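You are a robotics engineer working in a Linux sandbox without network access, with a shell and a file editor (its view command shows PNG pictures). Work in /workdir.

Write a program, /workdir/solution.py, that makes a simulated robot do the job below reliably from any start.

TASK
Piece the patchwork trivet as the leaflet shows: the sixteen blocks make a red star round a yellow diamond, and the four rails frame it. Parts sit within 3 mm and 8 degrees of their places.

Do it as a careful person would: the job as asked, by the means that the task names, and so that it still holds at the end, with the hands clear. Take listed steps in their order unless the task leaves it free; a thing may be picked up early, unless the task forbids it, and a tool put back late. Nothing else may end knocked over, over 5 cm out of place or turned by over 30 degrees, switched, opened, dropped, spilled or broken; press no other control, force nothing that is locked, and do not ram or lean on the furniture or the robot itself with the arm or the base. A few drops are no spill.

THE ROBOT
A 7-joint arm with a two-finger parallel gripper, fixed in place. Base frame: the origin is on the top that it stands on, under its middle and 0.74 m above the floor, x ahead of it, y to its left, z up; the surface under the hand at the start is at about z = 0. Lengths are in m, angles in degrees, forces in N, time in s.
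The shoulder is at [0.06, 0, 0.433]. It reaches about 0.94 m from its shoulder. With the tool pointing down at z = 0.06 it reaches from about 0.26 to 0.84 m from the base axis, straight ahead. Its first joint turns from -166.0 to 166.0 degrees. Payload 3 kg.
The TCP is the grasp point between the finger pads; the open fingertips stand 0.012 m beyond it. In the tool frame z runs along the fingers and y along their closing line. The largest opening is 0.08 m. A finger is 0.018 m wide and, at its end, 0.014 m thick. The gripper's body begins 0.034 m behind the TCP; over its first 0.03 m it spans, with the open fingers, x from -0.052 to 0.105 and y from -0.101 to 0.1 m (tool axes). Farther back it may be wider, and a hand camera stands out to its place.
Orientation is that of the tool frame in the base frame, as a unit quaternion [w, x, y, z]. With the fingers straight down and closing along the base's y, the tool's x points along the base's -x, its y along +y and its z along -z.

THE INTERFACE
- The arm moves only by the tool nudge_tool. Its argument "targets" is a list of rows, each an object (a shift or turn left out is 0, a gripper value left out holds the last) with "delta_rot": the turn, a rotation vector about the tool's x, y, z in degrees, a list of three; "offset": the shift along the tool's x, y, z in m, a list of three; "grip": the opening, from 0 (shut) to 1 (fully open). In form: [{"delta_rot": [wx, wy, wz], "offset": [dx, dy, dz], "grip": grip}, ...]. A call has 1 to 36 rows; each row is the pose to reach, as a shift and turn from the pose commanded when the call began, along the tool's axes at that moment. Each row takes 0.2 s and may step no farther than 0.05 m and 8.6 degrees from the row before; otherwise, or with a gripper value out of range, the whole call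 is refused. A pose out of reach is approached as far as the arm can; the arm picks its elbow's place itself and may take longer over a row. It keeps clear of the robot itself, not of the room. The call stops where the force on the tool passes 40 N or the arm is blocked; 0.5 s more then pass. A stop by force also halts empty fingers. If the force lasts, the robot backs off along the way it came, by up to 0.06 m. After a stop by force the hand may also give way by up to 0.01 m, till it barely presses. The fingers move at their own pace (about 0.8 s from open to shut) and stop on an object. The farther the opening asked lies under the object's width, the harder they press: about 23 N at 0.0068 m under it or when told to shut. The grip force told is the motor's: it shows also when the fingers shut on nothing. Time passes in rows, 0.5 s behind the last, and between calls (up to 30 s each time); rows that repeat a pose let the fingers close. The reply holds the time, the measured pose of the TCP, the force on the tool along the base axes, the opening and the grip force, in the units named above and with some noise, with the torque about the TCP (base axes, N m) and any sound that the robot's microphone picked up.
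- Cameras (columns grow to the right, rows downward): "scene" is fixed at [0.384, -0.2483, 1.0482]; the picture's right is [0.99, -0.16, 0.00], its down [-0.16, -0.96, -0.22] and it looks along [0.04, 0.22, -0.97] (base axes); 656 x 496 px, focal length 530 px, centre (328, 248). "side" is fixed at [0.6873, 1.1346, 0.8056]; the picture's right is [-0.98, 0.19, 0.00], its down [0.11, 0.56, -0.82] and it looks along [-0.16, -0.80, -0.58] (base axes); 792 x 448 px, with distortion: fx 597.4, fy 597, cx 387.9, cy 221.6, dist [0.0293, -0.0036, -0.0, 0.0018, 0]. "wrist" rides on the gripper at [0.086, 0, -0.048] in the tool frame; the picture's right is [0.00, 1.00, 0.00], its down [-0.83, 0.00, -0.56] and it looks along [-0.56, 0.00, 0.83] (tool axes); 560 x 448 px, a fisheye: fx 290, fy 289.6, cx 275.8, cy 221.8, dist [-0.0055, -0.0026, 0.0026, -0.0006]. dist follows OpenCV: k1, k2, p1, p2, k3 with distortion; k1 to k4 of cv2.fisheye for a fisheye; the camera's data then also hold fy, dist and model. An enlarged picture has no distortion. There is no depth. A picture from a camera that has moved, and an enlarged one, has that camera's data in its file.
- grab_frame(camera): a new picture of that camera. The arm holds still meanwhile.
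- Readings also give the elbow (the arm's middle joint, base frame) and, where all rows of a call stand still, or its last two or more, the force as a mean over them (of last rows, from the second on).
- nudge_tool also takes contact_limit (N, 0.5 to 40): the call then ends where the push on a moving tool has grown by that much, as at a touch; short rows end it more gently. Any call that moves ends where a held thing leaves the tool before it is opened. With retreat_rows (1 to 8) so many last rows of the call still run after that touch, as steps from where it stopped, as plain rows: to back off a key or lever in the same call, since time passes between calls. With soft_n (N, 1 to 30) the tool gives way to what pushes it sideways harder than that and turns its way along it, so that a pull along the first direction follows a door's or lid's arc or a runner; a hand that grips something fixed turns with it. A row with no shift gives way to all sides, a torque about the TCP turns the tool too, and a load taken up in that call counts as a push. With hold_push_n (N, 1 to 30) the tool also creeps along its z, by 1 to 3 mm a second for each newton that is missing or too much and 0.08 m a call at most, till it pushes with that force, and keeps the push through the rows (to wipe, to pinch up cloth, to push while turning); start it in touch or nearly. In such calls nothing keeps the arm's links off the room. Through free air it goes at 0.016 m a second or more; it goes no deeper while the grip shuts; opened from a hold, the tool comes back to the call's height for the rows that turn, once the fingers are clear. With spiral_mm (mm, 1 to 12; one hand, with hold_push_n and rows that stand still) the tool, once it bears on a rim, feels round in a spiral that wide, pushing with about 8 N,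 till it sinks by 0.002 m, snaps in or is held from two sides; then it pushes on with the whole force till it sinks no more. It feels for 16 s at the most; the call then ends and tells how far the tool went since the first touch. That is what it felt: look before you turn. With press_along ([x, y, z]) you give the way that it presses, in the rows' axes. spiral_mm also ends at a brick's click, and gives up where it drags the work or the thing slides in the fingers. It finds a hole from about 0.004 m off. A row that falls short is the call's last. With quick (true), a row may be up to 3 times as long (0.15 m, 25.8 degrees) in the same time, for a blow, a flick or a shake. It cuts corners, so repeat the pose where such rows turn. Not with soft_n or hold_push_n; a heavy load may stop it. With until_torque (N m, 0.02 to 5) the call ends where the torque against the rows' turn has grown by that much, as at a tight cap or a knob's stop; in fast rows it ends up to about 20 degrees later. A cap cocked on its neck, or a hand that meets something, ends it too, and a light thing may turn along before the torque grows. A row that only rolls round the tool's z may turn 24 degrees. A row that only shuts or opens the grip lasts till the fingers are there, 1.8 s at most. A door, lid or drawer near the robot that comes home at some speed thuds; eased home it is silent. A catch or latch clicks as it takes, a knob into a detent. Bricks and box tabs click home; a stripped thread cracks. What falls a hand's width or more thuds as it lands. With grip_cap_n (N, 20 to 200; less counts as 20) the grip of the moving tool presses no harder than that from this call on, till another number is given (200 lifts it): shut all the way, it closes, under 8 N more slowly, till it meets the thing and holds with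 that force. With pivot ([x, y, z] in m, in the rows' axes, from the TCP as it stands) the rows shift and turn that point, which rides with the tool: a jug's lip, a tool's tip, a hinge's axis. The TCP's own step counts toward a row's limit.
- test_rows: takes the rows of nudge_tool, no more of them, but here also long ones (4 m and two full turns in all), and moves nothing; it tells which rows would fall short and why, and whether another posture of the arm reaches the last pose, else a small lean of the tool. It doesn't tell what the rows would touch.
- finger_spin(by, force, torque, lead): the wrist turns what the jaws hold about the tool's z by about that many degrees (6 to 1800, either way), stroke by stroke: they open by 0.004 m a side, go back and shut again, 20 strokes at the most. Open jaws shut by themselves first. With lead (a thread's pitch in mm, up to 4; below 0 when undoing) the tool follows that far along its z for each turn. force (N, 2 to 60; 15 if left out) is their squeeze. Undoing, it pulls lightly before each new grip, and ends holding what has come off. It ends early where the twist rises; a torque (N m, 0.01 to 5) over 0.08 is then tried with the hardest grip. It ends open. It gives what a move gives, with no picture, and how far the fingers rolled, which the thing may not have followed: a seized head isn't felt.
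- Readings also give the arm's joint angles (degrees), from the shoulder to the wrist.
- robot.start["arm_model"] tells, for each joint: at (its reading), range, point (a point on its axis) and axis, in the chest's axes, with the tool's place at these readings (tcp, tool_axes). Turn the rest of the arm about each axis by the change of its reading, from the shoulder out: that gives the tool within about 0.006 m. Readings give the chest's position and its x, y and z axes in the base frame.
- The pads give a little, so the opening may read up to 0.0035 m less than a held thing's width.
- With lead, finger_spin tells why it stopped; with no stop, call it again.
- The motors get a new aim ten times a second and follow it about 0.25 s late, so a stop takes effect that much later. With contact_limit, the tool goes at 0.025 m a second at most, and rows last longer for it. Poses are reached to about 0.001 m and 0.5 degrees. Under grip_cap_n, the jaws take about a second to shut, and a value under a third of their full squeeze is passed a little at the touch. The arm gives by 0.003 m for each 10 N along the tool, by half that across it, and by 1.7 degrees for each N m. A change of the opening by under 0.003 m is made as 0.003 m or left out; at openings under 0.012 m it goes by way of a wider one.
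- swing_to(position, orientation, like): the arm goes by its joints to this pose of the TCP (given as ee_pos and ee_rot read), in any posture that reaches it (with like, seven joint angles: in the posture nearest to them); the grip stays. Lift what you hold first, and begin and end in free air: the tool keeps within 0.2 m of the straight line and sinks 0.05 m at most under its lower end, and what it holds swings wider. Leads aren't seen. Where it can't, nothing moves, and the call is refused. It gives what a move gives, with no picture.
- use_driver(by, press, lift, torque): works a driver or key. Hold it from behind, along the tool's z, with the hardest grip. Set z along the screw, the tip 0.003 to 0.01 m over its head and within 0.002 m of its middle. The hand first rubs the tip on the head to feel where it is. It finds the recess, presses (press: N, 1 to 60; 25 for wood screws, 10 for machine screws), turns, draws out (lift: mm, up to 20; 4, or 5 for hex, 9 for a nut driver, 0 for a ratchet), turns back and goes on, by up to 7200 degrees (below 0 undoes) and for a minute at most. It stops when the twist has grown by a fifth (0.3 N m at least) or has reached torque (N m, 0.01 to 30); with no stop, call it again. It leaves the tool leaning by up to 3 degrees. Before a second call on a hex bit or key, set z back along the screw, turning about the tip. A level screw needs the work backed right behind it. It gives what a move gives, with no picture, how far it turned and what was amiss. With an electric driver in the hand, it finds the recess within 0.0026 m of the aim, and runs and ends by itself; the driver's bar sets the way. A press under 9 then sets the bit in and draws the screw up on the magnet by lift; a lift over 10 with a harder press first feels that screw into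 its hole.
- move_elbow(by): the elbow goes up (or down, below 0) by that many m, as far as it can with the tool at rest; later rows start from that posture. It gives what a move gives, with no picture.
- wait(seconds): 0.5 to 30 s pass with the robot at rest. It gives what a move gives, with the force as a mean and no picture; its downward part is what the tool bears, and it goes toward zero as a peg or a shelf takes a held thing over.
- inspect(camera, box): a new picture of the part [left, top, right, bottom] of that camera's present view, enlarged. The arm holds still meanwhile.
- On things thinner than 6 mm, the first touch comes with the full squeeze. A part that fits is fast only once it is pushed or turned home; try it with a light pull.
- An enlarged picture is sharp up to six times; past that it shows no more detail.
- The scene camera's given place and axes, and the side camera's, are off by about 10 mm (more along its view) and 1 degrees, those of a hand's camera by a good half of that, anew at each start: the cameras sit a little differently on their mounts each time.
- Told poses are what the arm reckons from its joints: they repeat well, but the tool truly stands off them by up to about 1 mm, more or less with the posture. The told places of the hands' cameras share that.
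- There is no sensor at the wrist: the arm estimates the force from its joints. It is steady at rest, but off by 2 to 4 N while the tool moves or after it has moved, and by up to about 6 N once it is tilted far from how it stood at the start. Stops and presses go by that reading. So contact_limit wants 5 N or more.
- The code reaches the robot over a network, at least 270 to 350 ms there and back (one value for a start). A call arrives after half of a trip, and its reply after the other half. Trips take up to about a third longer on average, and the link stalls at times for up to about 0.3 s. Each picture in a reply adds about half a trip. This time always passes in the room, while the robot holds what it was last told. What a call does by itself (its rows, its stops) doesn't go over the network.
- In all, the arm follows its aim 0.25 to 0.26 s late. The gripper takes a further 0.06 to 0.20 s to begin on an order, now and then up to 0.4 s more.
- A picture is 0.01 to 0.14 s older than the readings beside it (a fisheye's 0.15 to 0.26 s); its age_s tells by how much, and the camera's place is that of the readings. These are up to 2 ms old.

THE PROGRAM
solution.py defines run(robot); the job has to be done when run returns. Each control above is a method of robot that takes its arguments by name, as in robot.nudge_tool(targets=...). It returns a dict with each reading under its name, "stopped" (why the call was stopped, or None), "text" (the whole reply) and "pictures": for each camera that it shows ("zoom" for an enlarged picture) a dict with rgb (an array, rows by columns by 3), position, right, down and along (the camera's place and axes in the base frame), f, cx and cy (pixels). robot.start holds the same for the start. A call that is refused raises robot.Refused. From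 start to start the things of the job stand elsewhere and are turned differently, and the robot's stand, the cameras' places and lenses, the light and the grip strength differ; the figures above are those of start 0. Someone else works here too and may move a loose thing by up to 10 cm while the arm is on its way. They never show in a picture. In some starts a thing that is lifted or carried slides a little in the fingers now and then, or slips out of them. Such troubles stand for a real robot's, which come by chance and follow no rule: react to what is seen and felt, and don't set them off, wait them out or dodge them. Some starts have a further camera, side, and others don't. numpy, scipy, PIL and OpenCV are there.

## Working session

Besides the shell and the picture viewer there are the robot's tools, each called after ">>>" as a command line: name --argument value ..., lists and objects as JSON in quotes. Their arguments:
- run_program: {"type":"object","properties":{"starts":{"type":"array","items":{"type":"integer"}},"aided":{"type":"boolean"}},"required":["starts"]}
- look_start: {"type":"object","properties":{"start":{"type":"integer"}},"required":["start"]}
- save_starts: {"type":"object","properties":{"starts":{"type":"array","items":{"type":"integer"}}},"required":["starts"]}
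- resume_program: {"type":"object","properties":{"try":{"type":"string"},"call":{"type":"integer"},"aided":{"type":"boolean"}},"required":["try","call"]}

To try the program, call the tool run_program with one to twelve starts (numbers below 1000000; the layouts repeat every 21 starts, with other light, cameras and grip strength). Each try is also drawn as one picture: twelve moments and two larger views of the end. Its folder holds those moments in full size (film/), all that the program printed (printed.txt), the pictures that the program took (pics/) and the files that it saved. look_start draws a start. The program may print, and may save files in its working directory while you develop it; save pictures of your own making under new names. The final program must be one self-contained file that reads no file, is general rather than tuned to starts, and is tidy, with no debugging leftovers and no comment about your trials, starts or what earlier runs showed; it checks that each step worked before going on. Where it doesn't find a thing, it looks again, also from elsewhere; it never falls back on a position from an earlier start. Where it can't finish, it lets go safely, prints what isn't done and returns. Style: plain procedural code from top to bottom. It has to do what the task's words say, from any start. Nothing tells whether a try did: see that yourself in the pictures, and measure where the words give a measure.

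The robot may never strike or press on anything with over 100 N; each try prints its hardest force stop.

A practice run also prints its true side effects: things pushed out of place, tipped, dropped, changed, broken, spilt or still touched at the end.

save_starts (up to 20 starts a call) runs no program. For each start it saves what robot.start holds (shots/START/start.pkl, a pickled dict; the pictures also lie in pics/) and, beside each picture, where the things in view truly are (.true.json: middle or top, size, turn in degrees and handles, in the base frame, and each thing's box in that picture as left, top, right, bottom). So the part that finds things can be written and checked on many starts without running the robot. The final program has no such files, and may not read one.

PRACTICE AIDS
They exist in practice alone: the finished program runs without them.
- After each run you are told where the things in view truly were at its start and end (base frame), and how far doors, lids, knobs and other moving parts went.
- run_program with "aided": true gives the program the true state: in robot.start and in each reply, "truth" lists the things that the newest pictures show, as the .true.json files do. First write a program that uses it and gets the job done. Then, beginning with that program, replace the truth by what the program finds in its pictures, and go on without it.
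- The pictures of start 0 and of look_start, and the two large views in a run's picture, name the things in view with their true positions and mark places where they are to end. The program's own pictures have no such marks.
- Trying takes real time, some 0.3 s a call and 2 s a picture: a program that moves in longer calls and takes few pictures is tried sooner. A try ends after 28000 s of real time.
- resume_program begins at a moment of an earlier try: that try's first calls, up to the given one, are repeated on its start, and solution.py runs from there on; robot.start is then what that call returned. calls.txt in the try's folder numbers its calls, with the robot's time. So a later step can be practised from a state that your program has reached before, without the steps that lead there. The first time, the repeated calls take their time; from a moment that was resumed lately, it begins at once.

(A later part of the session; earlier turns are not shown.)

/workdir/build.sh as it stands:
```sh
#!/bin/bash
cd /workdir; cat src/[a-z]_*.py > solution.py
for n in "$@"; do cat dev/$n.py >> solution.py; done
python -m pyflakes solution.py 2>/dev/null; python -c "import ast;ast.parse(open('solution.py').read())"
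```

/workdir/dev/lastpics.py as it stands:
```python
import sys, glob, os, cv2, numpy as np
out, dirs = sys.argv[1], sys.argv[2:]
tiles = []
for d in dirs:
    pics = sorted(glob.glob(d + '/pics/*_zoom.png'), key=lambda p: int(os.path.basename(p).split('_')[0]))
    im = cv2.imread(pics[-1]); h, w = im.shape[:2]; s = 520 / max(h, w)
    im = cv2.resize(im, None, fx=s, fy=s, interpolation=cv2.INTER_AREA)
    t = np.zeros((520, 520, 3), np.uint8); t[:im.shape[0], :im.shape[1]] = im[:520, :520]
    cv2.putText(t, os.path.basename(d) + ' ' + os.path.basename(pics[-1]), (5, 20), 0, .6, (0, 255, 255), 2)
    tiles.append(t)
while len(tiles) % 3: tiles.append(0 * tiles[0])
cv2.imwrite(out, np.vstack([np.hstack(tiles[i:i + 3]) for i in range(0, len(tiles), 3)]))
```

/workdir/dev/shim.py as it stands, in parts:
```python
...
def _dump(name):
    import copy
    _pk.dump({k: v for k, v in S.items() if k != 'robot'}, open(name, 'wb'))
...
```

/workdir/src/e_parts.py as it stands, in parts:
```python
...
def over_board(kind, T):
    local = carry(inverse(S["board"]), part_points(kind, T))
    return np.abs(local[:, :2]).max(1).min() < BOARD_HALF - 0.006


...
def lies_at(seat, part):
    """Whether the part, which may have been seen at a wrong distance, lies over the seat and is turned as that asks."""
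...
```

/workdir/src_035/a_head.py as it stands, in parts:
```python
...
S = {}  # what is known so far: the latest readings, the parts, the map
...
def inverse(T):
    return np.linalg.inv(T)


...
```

```bash
cd /workdir && python dev/lastpics.py tmp/f3.png runs/037_start32[6-9] runs/037_start33[01]; python dev/lastpics.py tmp/f4.png runs/037_start33[2-5]
cat > dev/measure.py <<'EOF'
import numpy as np
# true end places as reported by run_program (mm, degrees): board, then the 15 listed blocks
D = """315 421 43 52 409 139 -128 490 18 -128 353 66 52 517 55 -129 361 3 -128 389 39 -38 417 75 -128 462 -18 -38 482 84 52 454 47 142 425 11 52 397 -26 142 324 30 142 446 112 -38 381 103 142
316 425 -20 -135 425 79 -135 490 13 45 392 45 135 426 -117 -135 360 -53 -135 424 13 -135 393 -20 -45 457 46 -45 393 -85 135 459 -19 135 425 -53 46 458 -84 -44 523 -20 -134 491 -52 -135 360 12 45
317 396 -26 -137 400 72 -48 425 -92 -48 366 40 133 493 -31 132 332 10 43 363 -25 -48 398 7 -137 431 38 -48 463 4 42 428 -27 133 394 -59 43 361 -89 133 391 -123 -138 459 -61 -138 329 -56 -138
318 425 -9 -134 426 -106 46 361 -42 -133 392 56 135 523 -8 -133 394 -75 136 458 -9 136 424 24 -134 490 25 46 457 57 -44 393 -9 -45 425 -42 46 458 -74 -43 328 -10 135 491 -41 -134 359 23 45
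319 520 77 -131 423 71 139 457 39 -132 452 105 49 618 83 139 583 113 49 523 44 49 488 75 -41 548 144 -41 492 9 139 553 79 139 518 109 -131 557 13 -41 526 -21 139 587 48 -132 484 139 139
320 267 240 -173 207 162 -82 298 174 -172 253 168 -82 327 317 -82 196 253 -173 241 260 -82 247 214 7 236 305 8 281 311 98 287 266 -173 293 220 97 338 225 7 344 181 -173 333 271 -83 202 208 97
321 434 -9 -45 337 -9 133 467 55 -45 402 -75 135 434 88 -135 370 23 43 402 -9 -46 435 23 -136 499 23 45 467 -74 -45 468 -9 135 435 -41 44 402 56 135 435 -107 -45 500 -42 -135 370 -42 -135
322 407 -22 -132 309 -27 -42 343 -58 -132 371 41 138 402 76 -132 470 14 48 375 -23 -42 405 11 -132 436 45 -42 377 -88 137 439 -20 138 409 -54 48 443 -85 -42 504 -17 -132 473 -51 -132 340 7 48
323 480 38 147 459 133 56 434 95 147 409 56 58 575 58 -33 462 -33 147 487 5 58 448 30 -32 499 108 -33 537 83 57 512 45 147 473 70 -123 551 20 -123 501 -57 -123 526 -20 -33 424 -8 -122
324 443 14 -132 346 9 138 408 77 137 376 44 48 448 -84 -132 478 -51 -42 442 46 -132 411 12 -41 380 -22 -133 473 80 -43 476 15 138 445 -19 48 414 -53 138 540 18 139 509 -16 -132 506 50 47
325 441 -8 35 344 9 125 500 -52 -145 420 62 124 424 -105 125 371 -29 -145 447 24 -145 409 -3 -55 485 51 -55 398 -66 125 435 -40 35 473 -14 125 461 -78 -55 537 -25 -146 511 12 35 382 35 35
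326 483 61 -137 385 64 134 453 128 133 419 96 44 581 58 -137 518 124 -47 482 28 43 450 62 -47 550 91 43 448 -3 133 516 60 134 484 93 -137 513 -6 -48 486 159 43 546 26 -137 417 31 -136
327 436 19 131 339 26 131 369 -9 -140 408 87 130 429 -78 -139 474 81 -49 439 52 -139 404 21 -49 399 -44 131 503 47 41 469 17 131 434 -13 41 464 -48 -49 533 12 131 499 -18 -139 374 56 41
328 481 33 -123 386 12 147 499 104 -33 410 51 58 576 54 -123 526 -24 -33 473 65 -123 449 26 -33 425 -13 -124 537 79 57 512 41 148 488 1 57 463 -38 147 502 -63 147 552 15 -123 434 90 148
329 403 -21 -135 306 -22 135 338 11 44 370 44 135 404 -119 135 338 -55 -135 403 11 -135 371 -22 -46 371 -86 135 435 43 -45 436 -21 135 404 -54 45 468 -54 -134 501 -21 -45 468 12 45 436 -87 -45
330 438 14 -135 341 13 -44 373 47 45 405 79 135 536 14 -134 471 79 -44 406 14 -45 438 46 -134 504 46 45 405 -51 135 471 14 136 438 -19 46 503 -18 -135 438 -84 45 373 -19 -135 471 -51 -45
331 454 35 -43 357 32 137 391 0 -134 419 98 138 552 38 47 484 101 -43 456 2 47 421 34 -43 518 69 48 424 -32 137 487 36 137 453 67 -133 521 5 -133 451 132 136 489 -29 -43 388 66 47
332 477 41 -130 380 33 141 515 -21 -40 409 68 51 486 -56 140 416 3 -130 480 9 50 446 39 -40 504 109 -40 539 80 50 510 44 140 475 73 -130 451 -26 141 574 50 -130 545 14 -130 439 103 140
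333 438 14 -135 341 14 -45 503 46 45 373 -19 -135 536 14 46 373 47 46 439 47 -135 405 14 -45 471 80 -45 406 -51 135 471 14 135 438 -19 45 471 -51 -44 438 111 135 503 -19 -135 405 79 136
334 397 -42 42 299 -37 -47 367 25 133 333 -6 43 494 -46 -137 433 21 -47 365 -40 -48 399 -9 -138 362 -105 133 464 -12 42 429 -43 133 395 -74 42 426 -108 -48 392 -139 133 461 -77 -137 331 -71 -137
335 309 321 -82 251 244 -81 238 334 -173 296 249 -82 230 380 -83 276 387 8 283 341 -82 289 295 8 341 257 -172 322 393 99 329 347 -172 335 302 98 381 309 9 367 400 -82 374 354 -82 244 289 98"""
kinds = "c r r c r b b r r b b r c r r".split()
for line in D.splitlines():
    v = np.array(line.split(), float); n, b, P = int(v[0]), v[1:4], v[4:].reshape(15, 3)
    a = np.radians(b[2]); L = (P[:, :2] - b[:2]) @ np.array([[np.cos(a), -np.sin(a)], [np.sin(a), np.cos(a)]])
    cell = np.floor(L / 46) + .5; err = np.linalg.norm(L - cell * 46, axis=1)
    rim = np.abs(cell) > 1
    want = np.where(rim.all(1), 'c', np.where(rim.any(1), 'r', 'b'))
    corner = np.sign(cell) * np.where(rim, -1, 1)
    turn = P[:, 2] - b[2] - (np.degrees(np.arctan2(corner[:, 1], corner[:, 0])) - 45)
    off = {k: set(np.round(turn[want == k] / 90).astype(int) % 4) for k in 'rb'}
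    print(n, 'worst %.1f mm %.0f deg' % (err.max(), np.abs((turn + 45) % 90 - 45).max()), 'kinds ok', list(want) == kinds, 'distinct', len(set(map(tuple, cell))) == 15, 'same turn rule', [len(x) == 1 for x in off.values()])
EOF
python dev/measure.py; grep -c slipped runs/03[67]_*/printed.txt | awk -F: '{s+=$2; n+=($2>0)} END {print s" slips in "n" tries"}'; grep -c slipped runs/037_*/printed.txt | awk -F: '{s+=$2; n+=($2>0)} END {print s" slips in "n" of last ten"}'; for d in runs/03[67]_*; do cmp -s $d/solution.py solution.py || echo differs $d; done
```

```text
315 worst 1.5 mm 1 deg kinds ok True distinct True same turn rule [True, True]
316 worst 1.8 mm 1 deg kinds ok True distinct True same turn rule [True, True]
317 worst 1.7 mm 1 deg kinds ok True distinct True same turn rule [True, True]
318 worst 0.9 mm 1 deg kinds ok True distinct True same turn rule [True, True]
319 worst 1.4 mm 1 deg kinds ok True distinct True same turn rule [True, True]
320 worst 1.4 mm 1 deg kinds ok True distinct True same turn rule [True, True]
321 worst 1.5 mm 2 deg kinds ok True distinct True same turn rule [True, True]
322 worst 1.1 mm 1 deg kinds ok True distinct True same turn rule [True, True]
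323 worst 1.3 mm 1 deg kinds ok True distinct True same turn rule [True, True]
324 worst 2.0 mm 1 deg kinds ok True distinct True same turn rule [True, True]
325 worst 0.9 mm 1 deg kinds ok True distinct True same turn rule [True, True]
326 worst 0.9 mm 1 deg kinds ok True distinct True same turn rule [True, True]
327 worst 1.2 mm 1 deg kinds ok True distinct True same turn rule [True, True]
328 worst 1.7 mm 1 deg kinds ok True distinct True same turn rule [True, True]
329 worst 1.5 mm 1 deg kinds ok True distinct True same turn rule [True, True]
330 worst 1.2 mm 1 deg kinds ok True distinct True same turn rule [True, True]
331 worst 1.0 mm 1 deg kinds ok True distinct True same turn rule [True, True]
332 worst 1.6 mm 1 deg kinds ok True distinct True same turn rule [True, True]
333 worst 1.1 mm 1 deg kinds ok True distinct True same turn rule [True, True]
334 worst 1.2 mm 1 deg kinds ok True distinct True same turn rule [True, True]
335 worst 1.3 mm 1 deg kinds ok True distinct True same turn rule [True, True]
26 slips in 12 tries
9 slips in 5 of last ten
```

View /workdir/tmp/f3.png

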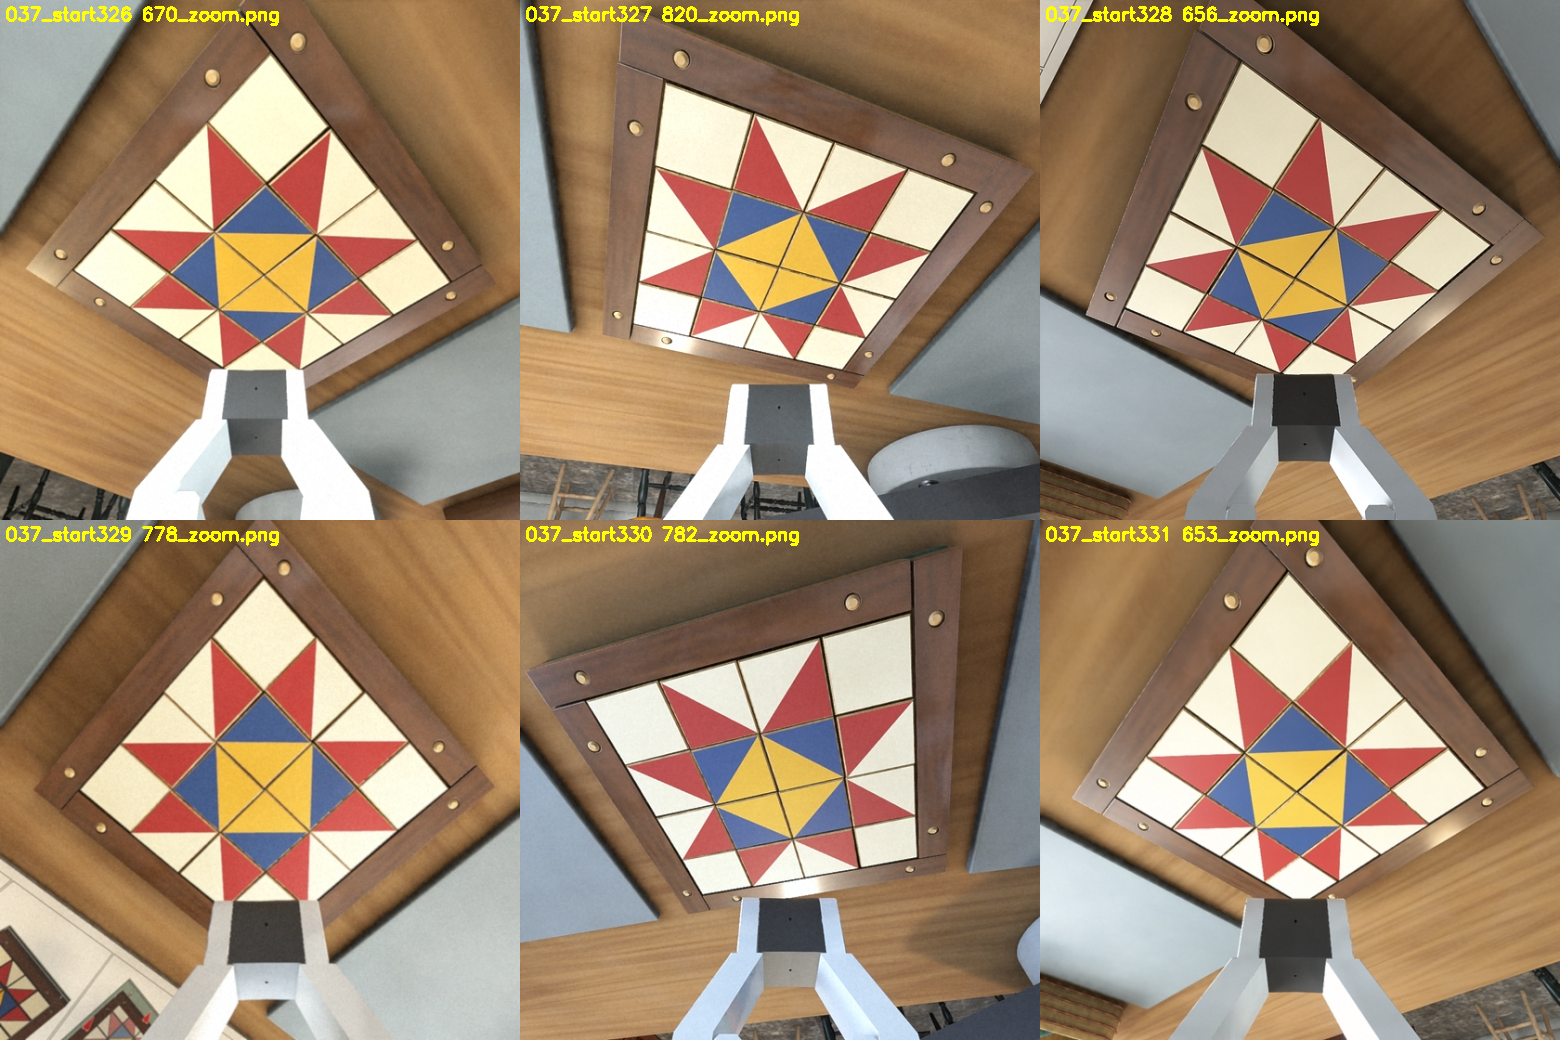

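View /workdir/tmp/f4.png

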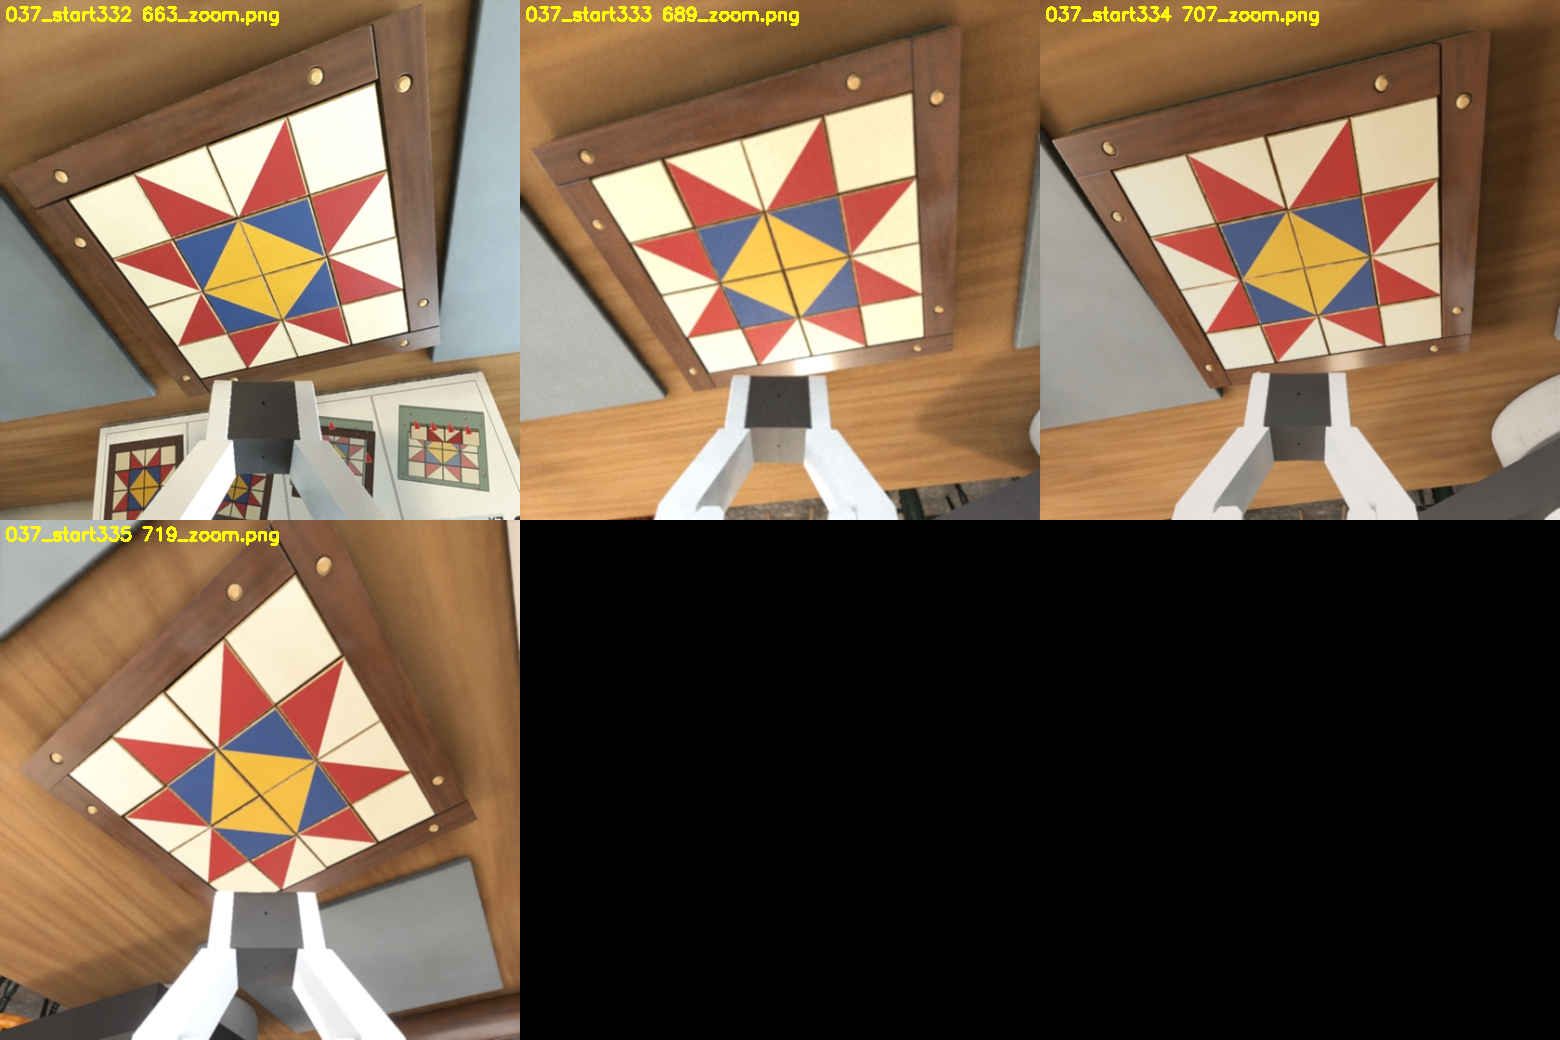

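```bash
cd /workdir && cat > dev/mp.py <<'EOF'
import sys, glob, os, cv2, numpy as np
d, names = sys.argv[1], sys.argv[2].split(',')
size = int(sys.argv[3]) if len(sys.argv) > 3 else 400; cols = 1600 // size
tiles = []
for n in names:
    p = glob.glob('runs/%s/pics/%03d_*.png' % (d, int(n)))[0]
    im = cv2.imread(p); h, w = im.shape[:2]; s = size / max(h, w)
    im = cv2.resize(im, None, fx=s, fy=s, interpolation=cv2.INTER_AREA)
    t = np.zeros((size, size, 3), np.uint8); t[:im.shape[0], :im.shape[1]] = im[:size, :size]
    cv2.putText(t, os.path.basename(p), (5, 20), 0, .6, (0, 255, 255), 2)
    tiles.append(t)
while len(tiles) % cols: tiles.append(0 * tiles[0])
cv2.imwrite('tmp/m.png', np.vstack([np.hstack(tiles[i:i + cols]) for i in range(0, len(tiles), cols)]))
EOF
python dev/mp.py 036_start318 217,241,245,254,271,304,305,312,318,326,361,362
```

```text
(no output)
```

View /workdir/tmp/m.png

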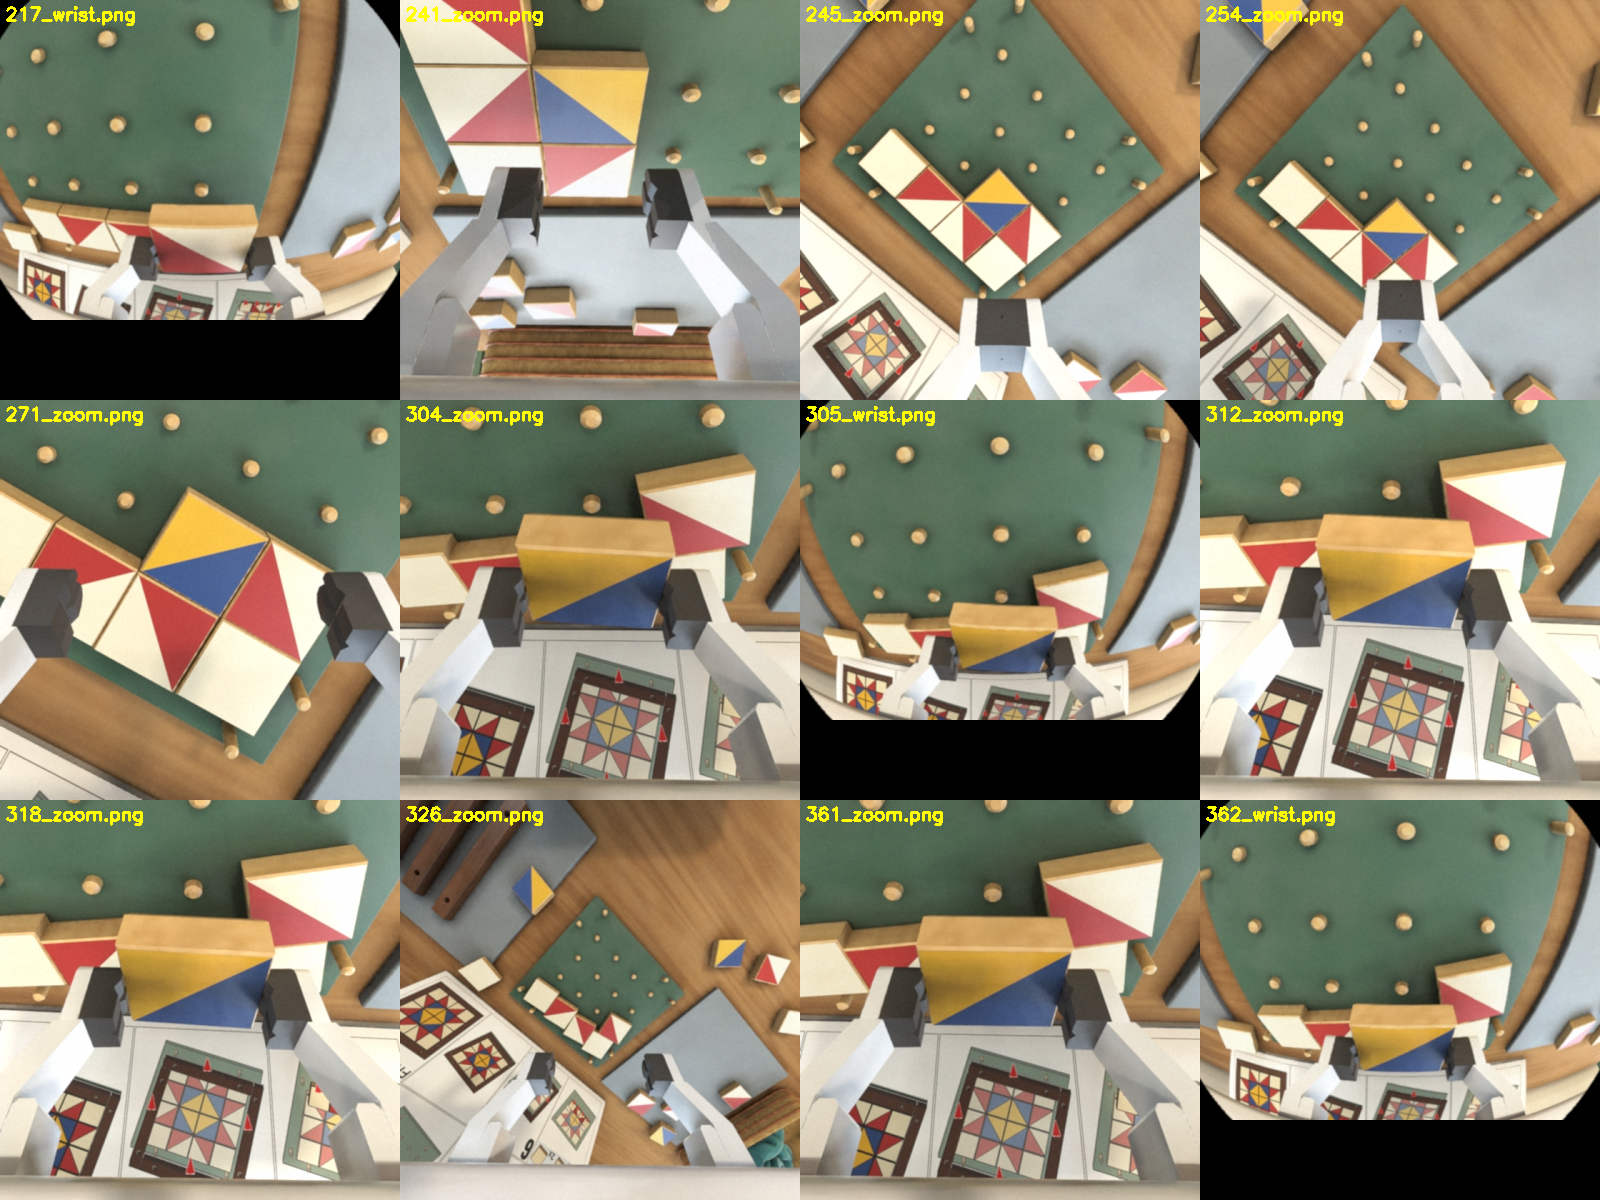

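```bash
cd /workdir && cp -r src src_036 && cp solution.py dev/solution_036_final.py && python dev/mp.py 036_start318 1100,1134,1135,1153,1166,1236,1237,1247,1283,1293,1527,1539 && sed -n 222,296p runs/036_start318/calls.txt | awk '{printf "%s:%s:%s  ", $1,$2,$4}'; cat dev/e14.py; cat dev/lib.py; cat dev/sum.sh
```

```text
222:365.8:inspect  223:368.4:swing_to  224:368.8:inspect  225:373.4:wait  226:374.7:swing_to  227:375.0:inspect  228:377.5:swing_to  229:377.8:inspect  230:384.1:swing_to  231:384.4:inspect  232:386.4:nudge_tool  233:386.7:inspect  234:388.7:nudge_tool  235:389.3:test_rows  236:391.0:nudge_tool  237:393.5:nudge_tool  238:394.5:nudge_tool  239:396.1:nudge_tool  240:397.8:nudge_tool  241:401.3:nudge_tool  242:402.4:nudge_tool  243:404.3:nudge_tool  244:407.0:swing_to  245:409.1:swing_to  246:411.8:nudge_tool  247:414.3:nudge_tool  248:415.6:nudge_tool  249:417.0:nudge_tool  250:419.2:nudge_tool  251:421.7:swing_to  252:422.1:inspect  253:422.7:test_rows  254:424.7:nudge_tool  255:427.4:nudge_tool  256:428.5:nudge_tool  257:430.1:nudge_tool  258:431.8:nudge_tool  259:434.0:nudge_tool  260:435.2:nudge_tool  261:437.7:nudge_tool  262:438.8:nudge_tool  263:442.3:swing_to  264:442.6:inspect  265:443.2:grab_frame  266:445.8:swing_to  267:446.2:inspect  268:450.6:swing_to  269:450.9:inspect  270:456.1:swing_to  271:456.4:inspect  272:457.1:grab_frame  273:458.3:nudge_tool  274:459.4:nudge_tool  275:461.0:nudge_tool  276:462.2:nudge_tool  277:462.7:inspect  278:463.3:grab_frame  279:466.1:swing_to  280:468.8:nudge_tool  281:471.6:nudge_tool  282:472.8:nudge_tool  283:474.3:nudge_tool  284:476.6:swing_to  285:476.9:inspect  286:481.2:swing_to  287:481.6:inspect  288:483.1:swing_to  289:483.4:inspect  290:485.9:swing_to  291:486.4:inspect  292:491.9:swing_to  293:492.2:inspect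  294:497.2:swing_to  295:497.5:inspect  296:501.9:swing_to  
_los = lower_onto_seat
_rng = None
def _drop():
    say('DROP', _p(S['hand'])); set_grip(S['opening'] + .012); note(S['robot'].wait(seconds=1)); held, S['held'] = S['held'], None
    move(raised(S['hand'], .015)); set_grip(0); S['held'] = held
    raise Slipped('dropped on purpose')
def lower_onto_seat(seat):
    global _rng
    if _rng is None: _rng = np.random.default_rng(int(abs(S['board'][0, 3]) * 1e6))
    if seat.get('dropped', 0) >= 1: return _los(seat)
    plan = plan_seating(seat)
    if plan is None: return False
    seat['dropped'] = 1
    (hover, low, deepest), joints = plan
    mode = _rng.uniform()
    if mode < .2: return _los(seat)
    if mode < .75:
        travel(hover, joints)
        off = _rng.choice([.001, .003, .006]); turn = _rng.choice([1, 4, 10]) * (.2 if seat['kind'] == 'rail' else 1)
        goal = pose((*_rng.normal(size=2) * off, 0)) @ hover @ spin(_rng.normal() * turn)
        if min(np.min(hand_room(np.array([goal, raised(goal, .015)]), .06, held_points())), 1) > 0.001: move(goal)
        say('off seat', _p(inverse(S['board'] @ seat['at']) @ S['hand'] @ S['held']['at']))
        _drop()
    if seat['kind'] == 'rail': return _los(seat)
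    for k in range(30):
        s = _rng.uniform(0, 1); p = s * S['hand'][:3, 3] + (1 - s) * hover[:3, 3]; p[2] = _rng.uniform(.08, .2)
        goal = hand_pose(p, _rng.uniform(0, 360), _rng.uniform(0, 35))
        a, j = rate_ways(np.array([[raised(goal, .015), goal]]), .06, held_points())
        if a[0] < 2 and go_to_best([goal], 0): _drop()
    return _los(seat)
import pickle,time,sys,json,glob
sys.path.insert(0,'/workdir')
exec(''.join(open(f).read() for f in sorted(glob.glob('/workdir/src/[a-z]_*.py'))))
_upd=dict(discount=0.0)
_hr=hand_room
def hand_room(*a,**k):
    S.setdefault('discount',0.0); return _hr(*a,**k)
np.set_printoptions(precision=1,suppress=True,linewidth=200)
def _p(T): return '(%.1f %.1f %.1f y%.1f t%.1f)' % (*(T[:3, 3] * 1000), yaw_of(T), tilt_of(T))
def views_of(run):
    out=[]
    with open(glob.glob(f'/workdir/runs/{run}*/views.pkl')[0],'rb') as f:
        while True:
            try: e=pickle.load(f)
            except EOFError: return out
            out.append(e)
def load(e,state=True):
    v=dict(e['view']); v['rgb']=cv2.imdecode(v['rgb'],1)
    if state: S.update(e['state'])
    return v
def start(st):
    class R:
        start=pickle.load(open(f'/workdir/shots/{st%21}/start.pkl','rb'))
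        Refused=KeyError
    begin(R)
def truth(st):
    T={}
    for f in glob.glob(f'/workdir/shots/{st%21}/pics/*.true.json'):
        for t in json.load(open(f))['things']: T[tuple(t['centre'])]=t
    return list(T.values())
def dots(im,v,P,c=(0,255,0),r=1):
    for u in project(v,P):
        if np.abs(u).max()<5000: cv2.circle(im,(int(round(u[0]*8)),int(round(u[1]*8))),r*6,c,-1,cv2.LINE_AA,3)
def wire(im,v,T,low,high,c=(0,255,0)):
    P=box_points(low,high,.002); P=P[(np.isclose(P,low)|np.isclose(P,high)).sum(1)>1]
    dots(im,v,carry(T,P),c)
def show(ims,cols=3,name='a'):
    h=max(i.shape[0] for i in ims); w=max(i.shape[1] for i in ims)
    ims=[np.pad(i,((0,h-i.shape[0]),(0,w-i.shape[1]),(0,0))) for i in ims]+[np.zeros((h,w,3),np.uint8)]*(-len(ims)%cols)
    cv2.imwrite(f'/workdir/tmp/{name}.png',np.vstack([np.hstack(ims[i:i+cols]) for i in range(0,len(ims),cols)])[...,::-1])
#!/bin/bash
# unusual events of a run
for d in /workdir/runs/$1*; do echo "## $d: $(grep -c '=====' $d/out.txt) fills, $(tail -1 $d/out.txt)"; 
awk '/=====/{h=$0; next} /MISS|raised|STOPPED|SOUND|False|search_|set_aside|make_room|slide|recover|find_board|failed|differs|Traceback|File|Error|check_trivet/{if(h!=""){print h; h=""} print}' $d/out.txt | cut -c1-${2:-170} | head -${3:-60}; done
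```

View /workdir/tmp/m.png

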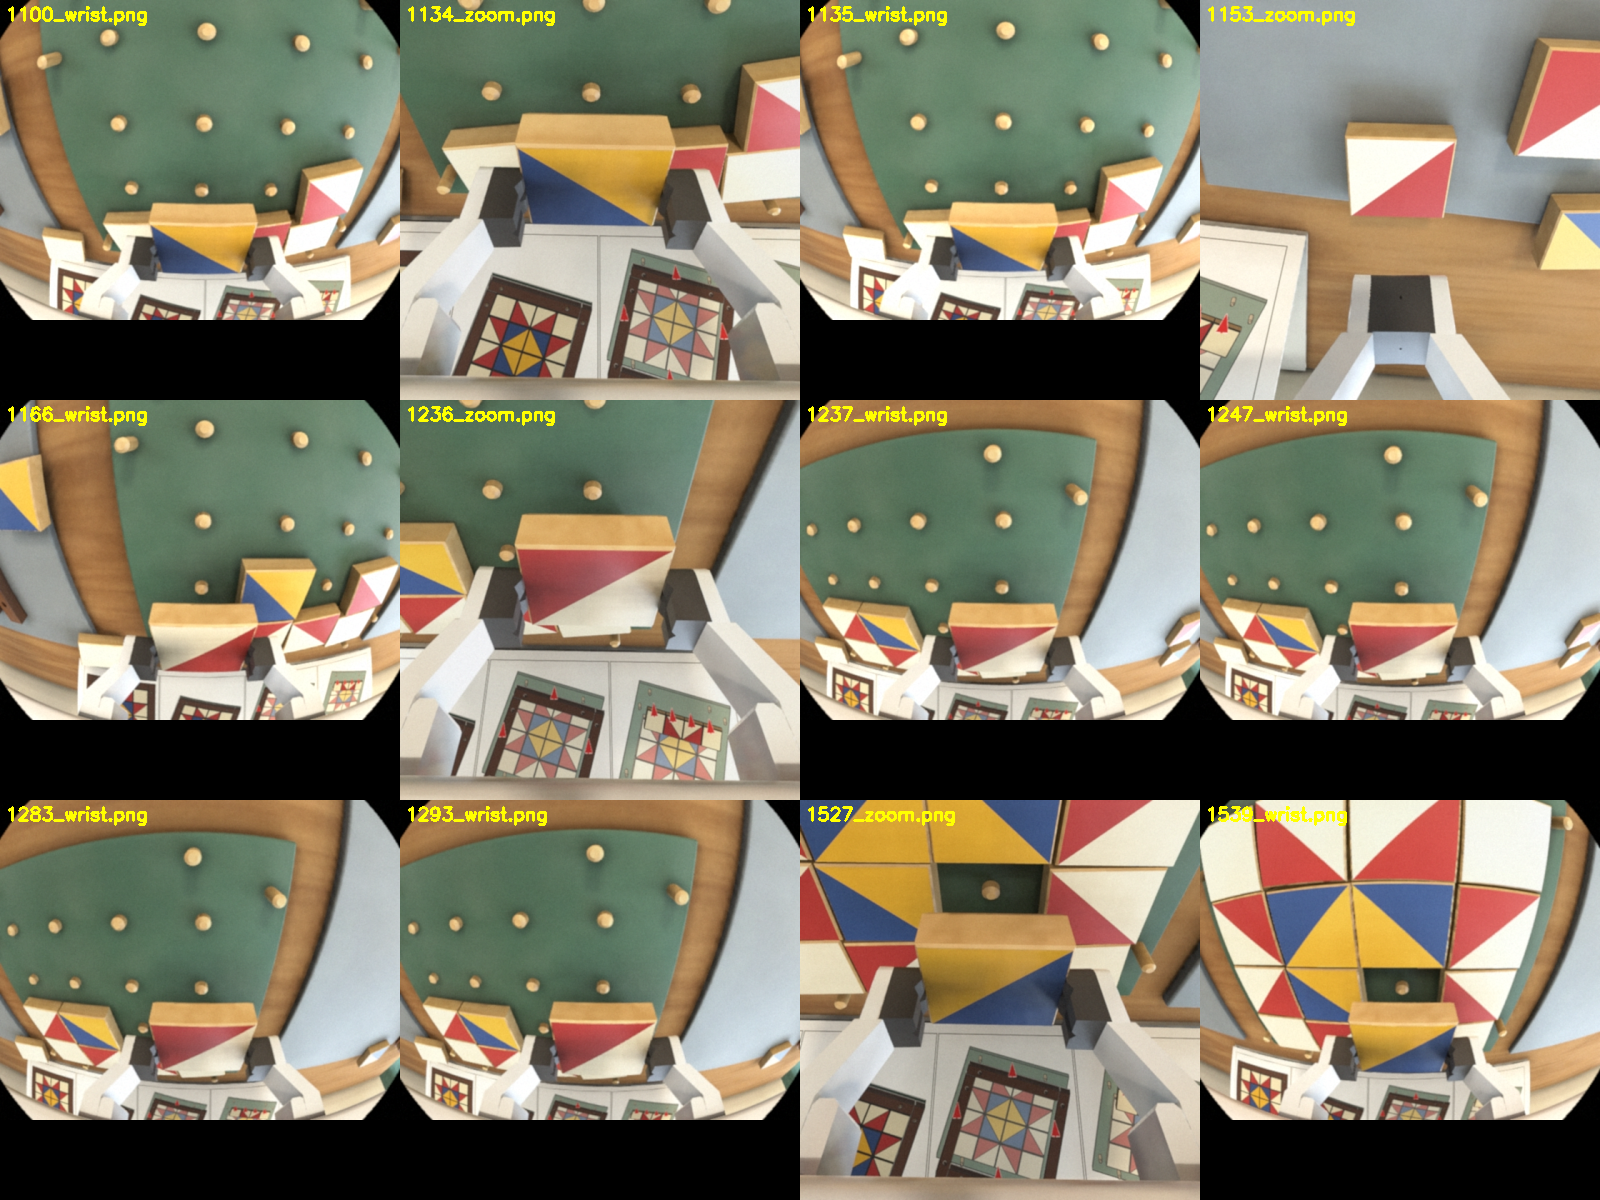

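```bash
cd /workdir && cat > dev/e17.py <<'EOF'
_ttf = try_to_fill
class _Done(BaseException): pass
def try_to_fill(seat):
    k = [x is seat for x in S['seats']].index(True)
    seat['n'] = seat.get('n', 0) + 1
    if k >= 6 or seat['n'] > 5: raise _Done()
    if k == 5: _dump('S_try%d.pkl' % seat['n']); say('parts near', [(p['kind'], _p(inverse(S['board'] @ seat['at']) @ p['at']), 'eye' in p, bool(lies_at(seat, p))) for p in S['parts'] if over_board(p['kind'], p['at'])])
    return _ttf(seat)
_run2 = run
def run(robot):
    try: _run2(robot)
    except _Done: pass
EOF
./build.sh shim e17
```

```text
(no output)
```

>>> run_program --starts '[318]' --aided false

```text
start 318: the program ran to its end; ended at 359 s after 220 calls; force stops 1, the hardest at 40 N; side effects: none; picture: runs/038_start318/film.png
truly, at the start (base frame, m): trivet backboard middle [0.426, -0.026, 0.013], turned -136.0 degrees; cream quilt block middle [0.705, 0.214, 0.015], turned 134.0 degrees; red and cream quilt block middle [0.384, 0.274, 0.007], turned 77.0 degrees; red and cream quilt block middle [0.652, 0.267, 0.015], turned 135.0 degrees; cream quilt block middle [0.532, 0.147, 0.015], turned -132.0 degrees; red and cream quilt block middle [0.675, 0.066, 0.015], turned 142.0 degrees; blue and yellow quilt block middle [0.267, -0.132, 0.015], turned 41.0 degrees; blue and yellow quilt block middle [0.766, 0.124, 0.015], turned -125.0 degrees; red and cream quilt block middle [0.592, 0.207, 0.015], turned 46.0 degrees; red and cream quilt block middle [0.688, 0.145, 0.015], turned -39.0 degrees; blue and yellow quilt block middle [0.301, -0.191, 0.015], turned 45.0 degrees; blue and yellow quilt block middle [0.207, -0.083, 0.015], turned -115.0 degrees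; red and cream quilt block middle [0.623, 0.009, 0.015], turned -172.0 degrees; cream quilt block middle [0.395, -0.236, 0.014], turned -154.0 degrees; red and cream quilt block middle [0.574, 0.064, 0.015], turned 120.0 degrees; red and cream quilt block middle [0.434, 0.417, 0.007], turned -41.0 degrees
truly, at the end (base frame, m): trivet backboard middle [0.426, -0.026, 0.013], turned -136.0 degrees; cream quilt block middle [0.424, -0.124, 0.018], turned 44.0 degrees; red and cream quilt block middle [0.384, 0.274, 0.007], turned 77.0 degrees; red and cream quilt block middle [0.652, 0.267, 0.015], turned 135.0 degrees; cream quilt block middle [0.523, -0.028, 0.018], turned -135.0 degrees; red and cream quilt block middle [0.675, 0.066, 0.015], turned 142.0 degrees; blue and yellow quilt block middle [0.267, -0.132, 0.015], turned 41.0 degrees; blue and yellow quilt block middle [0.766, 0.124, 0.015], turned -125.0 degrees; red and cream quilt block middle [0.491, 0.005, 0.018], turned 44.0 degrees; red and cream quilt block middle [0.688, 0.145, 0.015], turned -39.0 degrees; blue and yellow quilt block middle [0.458, -0.028, 0.018], turned 134.0 degrees; blue and yellow quilt block middle [0.326, 0.173, 0.007], turned -60.0 degrees; red and cream quilt block middle [0.457, -0.091, 0.018], turned -46.0 degrees; cream quilt block middle [0.395, -0.235, 0.014], turned -154.0 degrees; red and cream quilt block middle [0.491, -0.06, 0.018], turned -136.0 degrees; red and cream quilt block middle [0.434, 0.417, 0.007], turned -41.0 degrees
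```

```bash
cd /workdir && cp dev/solution_036_final.py solution.py; sed -n '/========= 5/,$p' runs/038_start318/out.txt | cut -c1-220; ls runs/038_start318/*.pkl; sed -n 196,223p runs/036_start318/calls.txt | awk '{printf "%s:%s:%s  ", $1,$2,$4}'
```

```text
runs/038_start318/S.pkl
runs/038_start318/S_try1.pkl
runs/038_start318/Send.pkl
runs/038_start318/views.pkl
196:319.7:test_rows  197:321.8:nudge_tool  198:324.0:nudge_tool  199:325.1:nudge_tool  200:326.7:nudge_tool  201:328.4:nudge_tool  202:330.8:nudge_tool  203:331.9:nudge_tool  204:334.4:nudge_tool  205:336.8:swing_to  206:337.2:inspect  207:339.3:swing_to  208:340.6:wait  209:342.9:swing_to  210:343.2:inspect  211:346.8:swing_to  212:347.1:inspect  213:349.8:swing_to  214:350.1:inspect  215:354.5:swing_to  216:354.8:inspect  217:359.9:swing_to  218:360.3:inspect  219:362.1:swing_to  220:362.5:inspect  221:365.3:swing_to  222:365.8:inspect  223:368.4:swing_to  
```

```bash
cd /workdir && tail -40 runs/038_start318/out.txt | cut -c1-220; cat runs/036_start318/pics/245_zoom.json
```

```text
 232|  242 pick ('cream', '(707.2 215.4 20.7 y43.5 t0.0)')
 238|  249 look_at_part -> (True, 'v34', '(707.3 215.7 21.5 y43.4 t0.0)', '0.14')
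 249|  263 grip_gently -> (True, 0.0439)
 249|  263 close_on -> (True, '(706.8 215.2 22.3 y43.4 t0.0)')
 251|  265 pick -> (True, 0.0439, '(706.9 216.0 83.0 y-136.5 t0.1)', '(0.2 0.0 7.2 r[  -0.    0. -180.])')
 255|  269 measure_grip (0.2 0.0 7.2 r[  -0.    0. -180.])
 256|  269 measure_grip -> (True, 'v35', '(0.6 0.0 7.2 r[   0.2   -0.1 -179.7])')
 257|  269 board_is_there -> (True, 'v36', '(427.1 -24.6 11.7 y-135.9 t0.0)')
 261|  274 lower_onto_seat -> (True, '(426.9 -123.0 39.0 y133.6 t0.0)', '(0.4 -0.8 6.1 y-90.2 t0.1)')
 267|  282 touch_down -> 25.5
 268|  283 press_home -> 
 268|  283 let_go -> True
 268|  283 fill ('=========', 4, 'red')
 269|  283 pick ('red', '(592.6 208.0 21.8 y-134.9 t0.0)')
 272|  288 look_at_part -> (True, 'v37', '(593.6 208.1 23.0 y-134.5 t0.0)', '0.14')
 282|  301 grip_gently -> (True, 0.0439)
 282|  301 close_on -> (True, '(594.1 207.7 22.3 y-134.5 t0.0)')
 284|  303 pick -> (True, 0.0439, '(593.7 207.6 84.8 y135.2 t0.3)', '(0.1 0.0 6.8 r[ 0.  0. 90.])')
 285|  305 measure_grip (0.1 0.0 6.8 r[ 0.  0. 90.])
 286|  305 measure_grip -> (True, 'v38', '(0.6 -0.0 6.8 r[ 0.2  0.2 90. ])')
 288|  305 board_is_there -> (True, 'v39', '(426.9 -25.3 11.7 y-136.0 t0.0)')
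 292|  311 lower_onto_seat -> (True, '(492.8 5.6 39.3 y134.1 t0.2)', '(0.1 0.0 6.8 y0.1 t0.3)')
 298|  319 touch_down -> 25.6
 299|  320 press_home -> 
 299|  320 let_go -> True
 299|  320 fill ('=========', 5, 'blue')
 299|  320 parts near []
 300|  320 pick ('blue', '(301.8 -189.9 22.6 y-136.3 t0.0)')
 303|  323 look_at_part -> (True, 'v40', '(302.4 -189.1 22.0 y-134.9 t0.0)', '0.10')
 313|  336 grip_gently -> (True, 0.0439)
 313|  336 close_on -> (True, '(302.3 -189.1 22.3 y-134.9 t0.0)')
 316|  339 pick -> (True, 0.0439, '(350.5 -225.5 66.2 y135.1 t0.3)', '(-0.4 -0.0 7.1 r[-0.  0. 90.])')
 318|  341 measure_grip (-0.4 -0.0 7.1 r[-0.  0. 90.])
 319|  341 measure_grip -> (True, 'v41', '(-0.4 -0.0 7.1 r[ 0.3 -0.  89.8])')
 321|  341 board_is_there -> (True, 'v42', '(427.3 -25.1 11.7 y-135.5 t0.0)')
 326|  349 lower_onto_seat -> (True, '(458.6 -25.7 38.8 y-135.4 t0.4)', '(-0.7 -0.7 6.0 y-0.1 t0.2)')
 333|  357 touch_down -> 25.6
 335|  359 press_home -> 
 335|  359 let_go -> True
 335|  359 fill ('=========', 6, 'blue')
{"position": [0.3956, -0.0254, 0.2635], "right": [-0.0047, 1.0, 0.0008], "down": [0.9692, 0.0043, 0.2463], "along": [0.2463, 0.002, -0.9692], "f": 361.9, "cx": 271.6, "cy": 269.4, "age_s": 0.175}
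```

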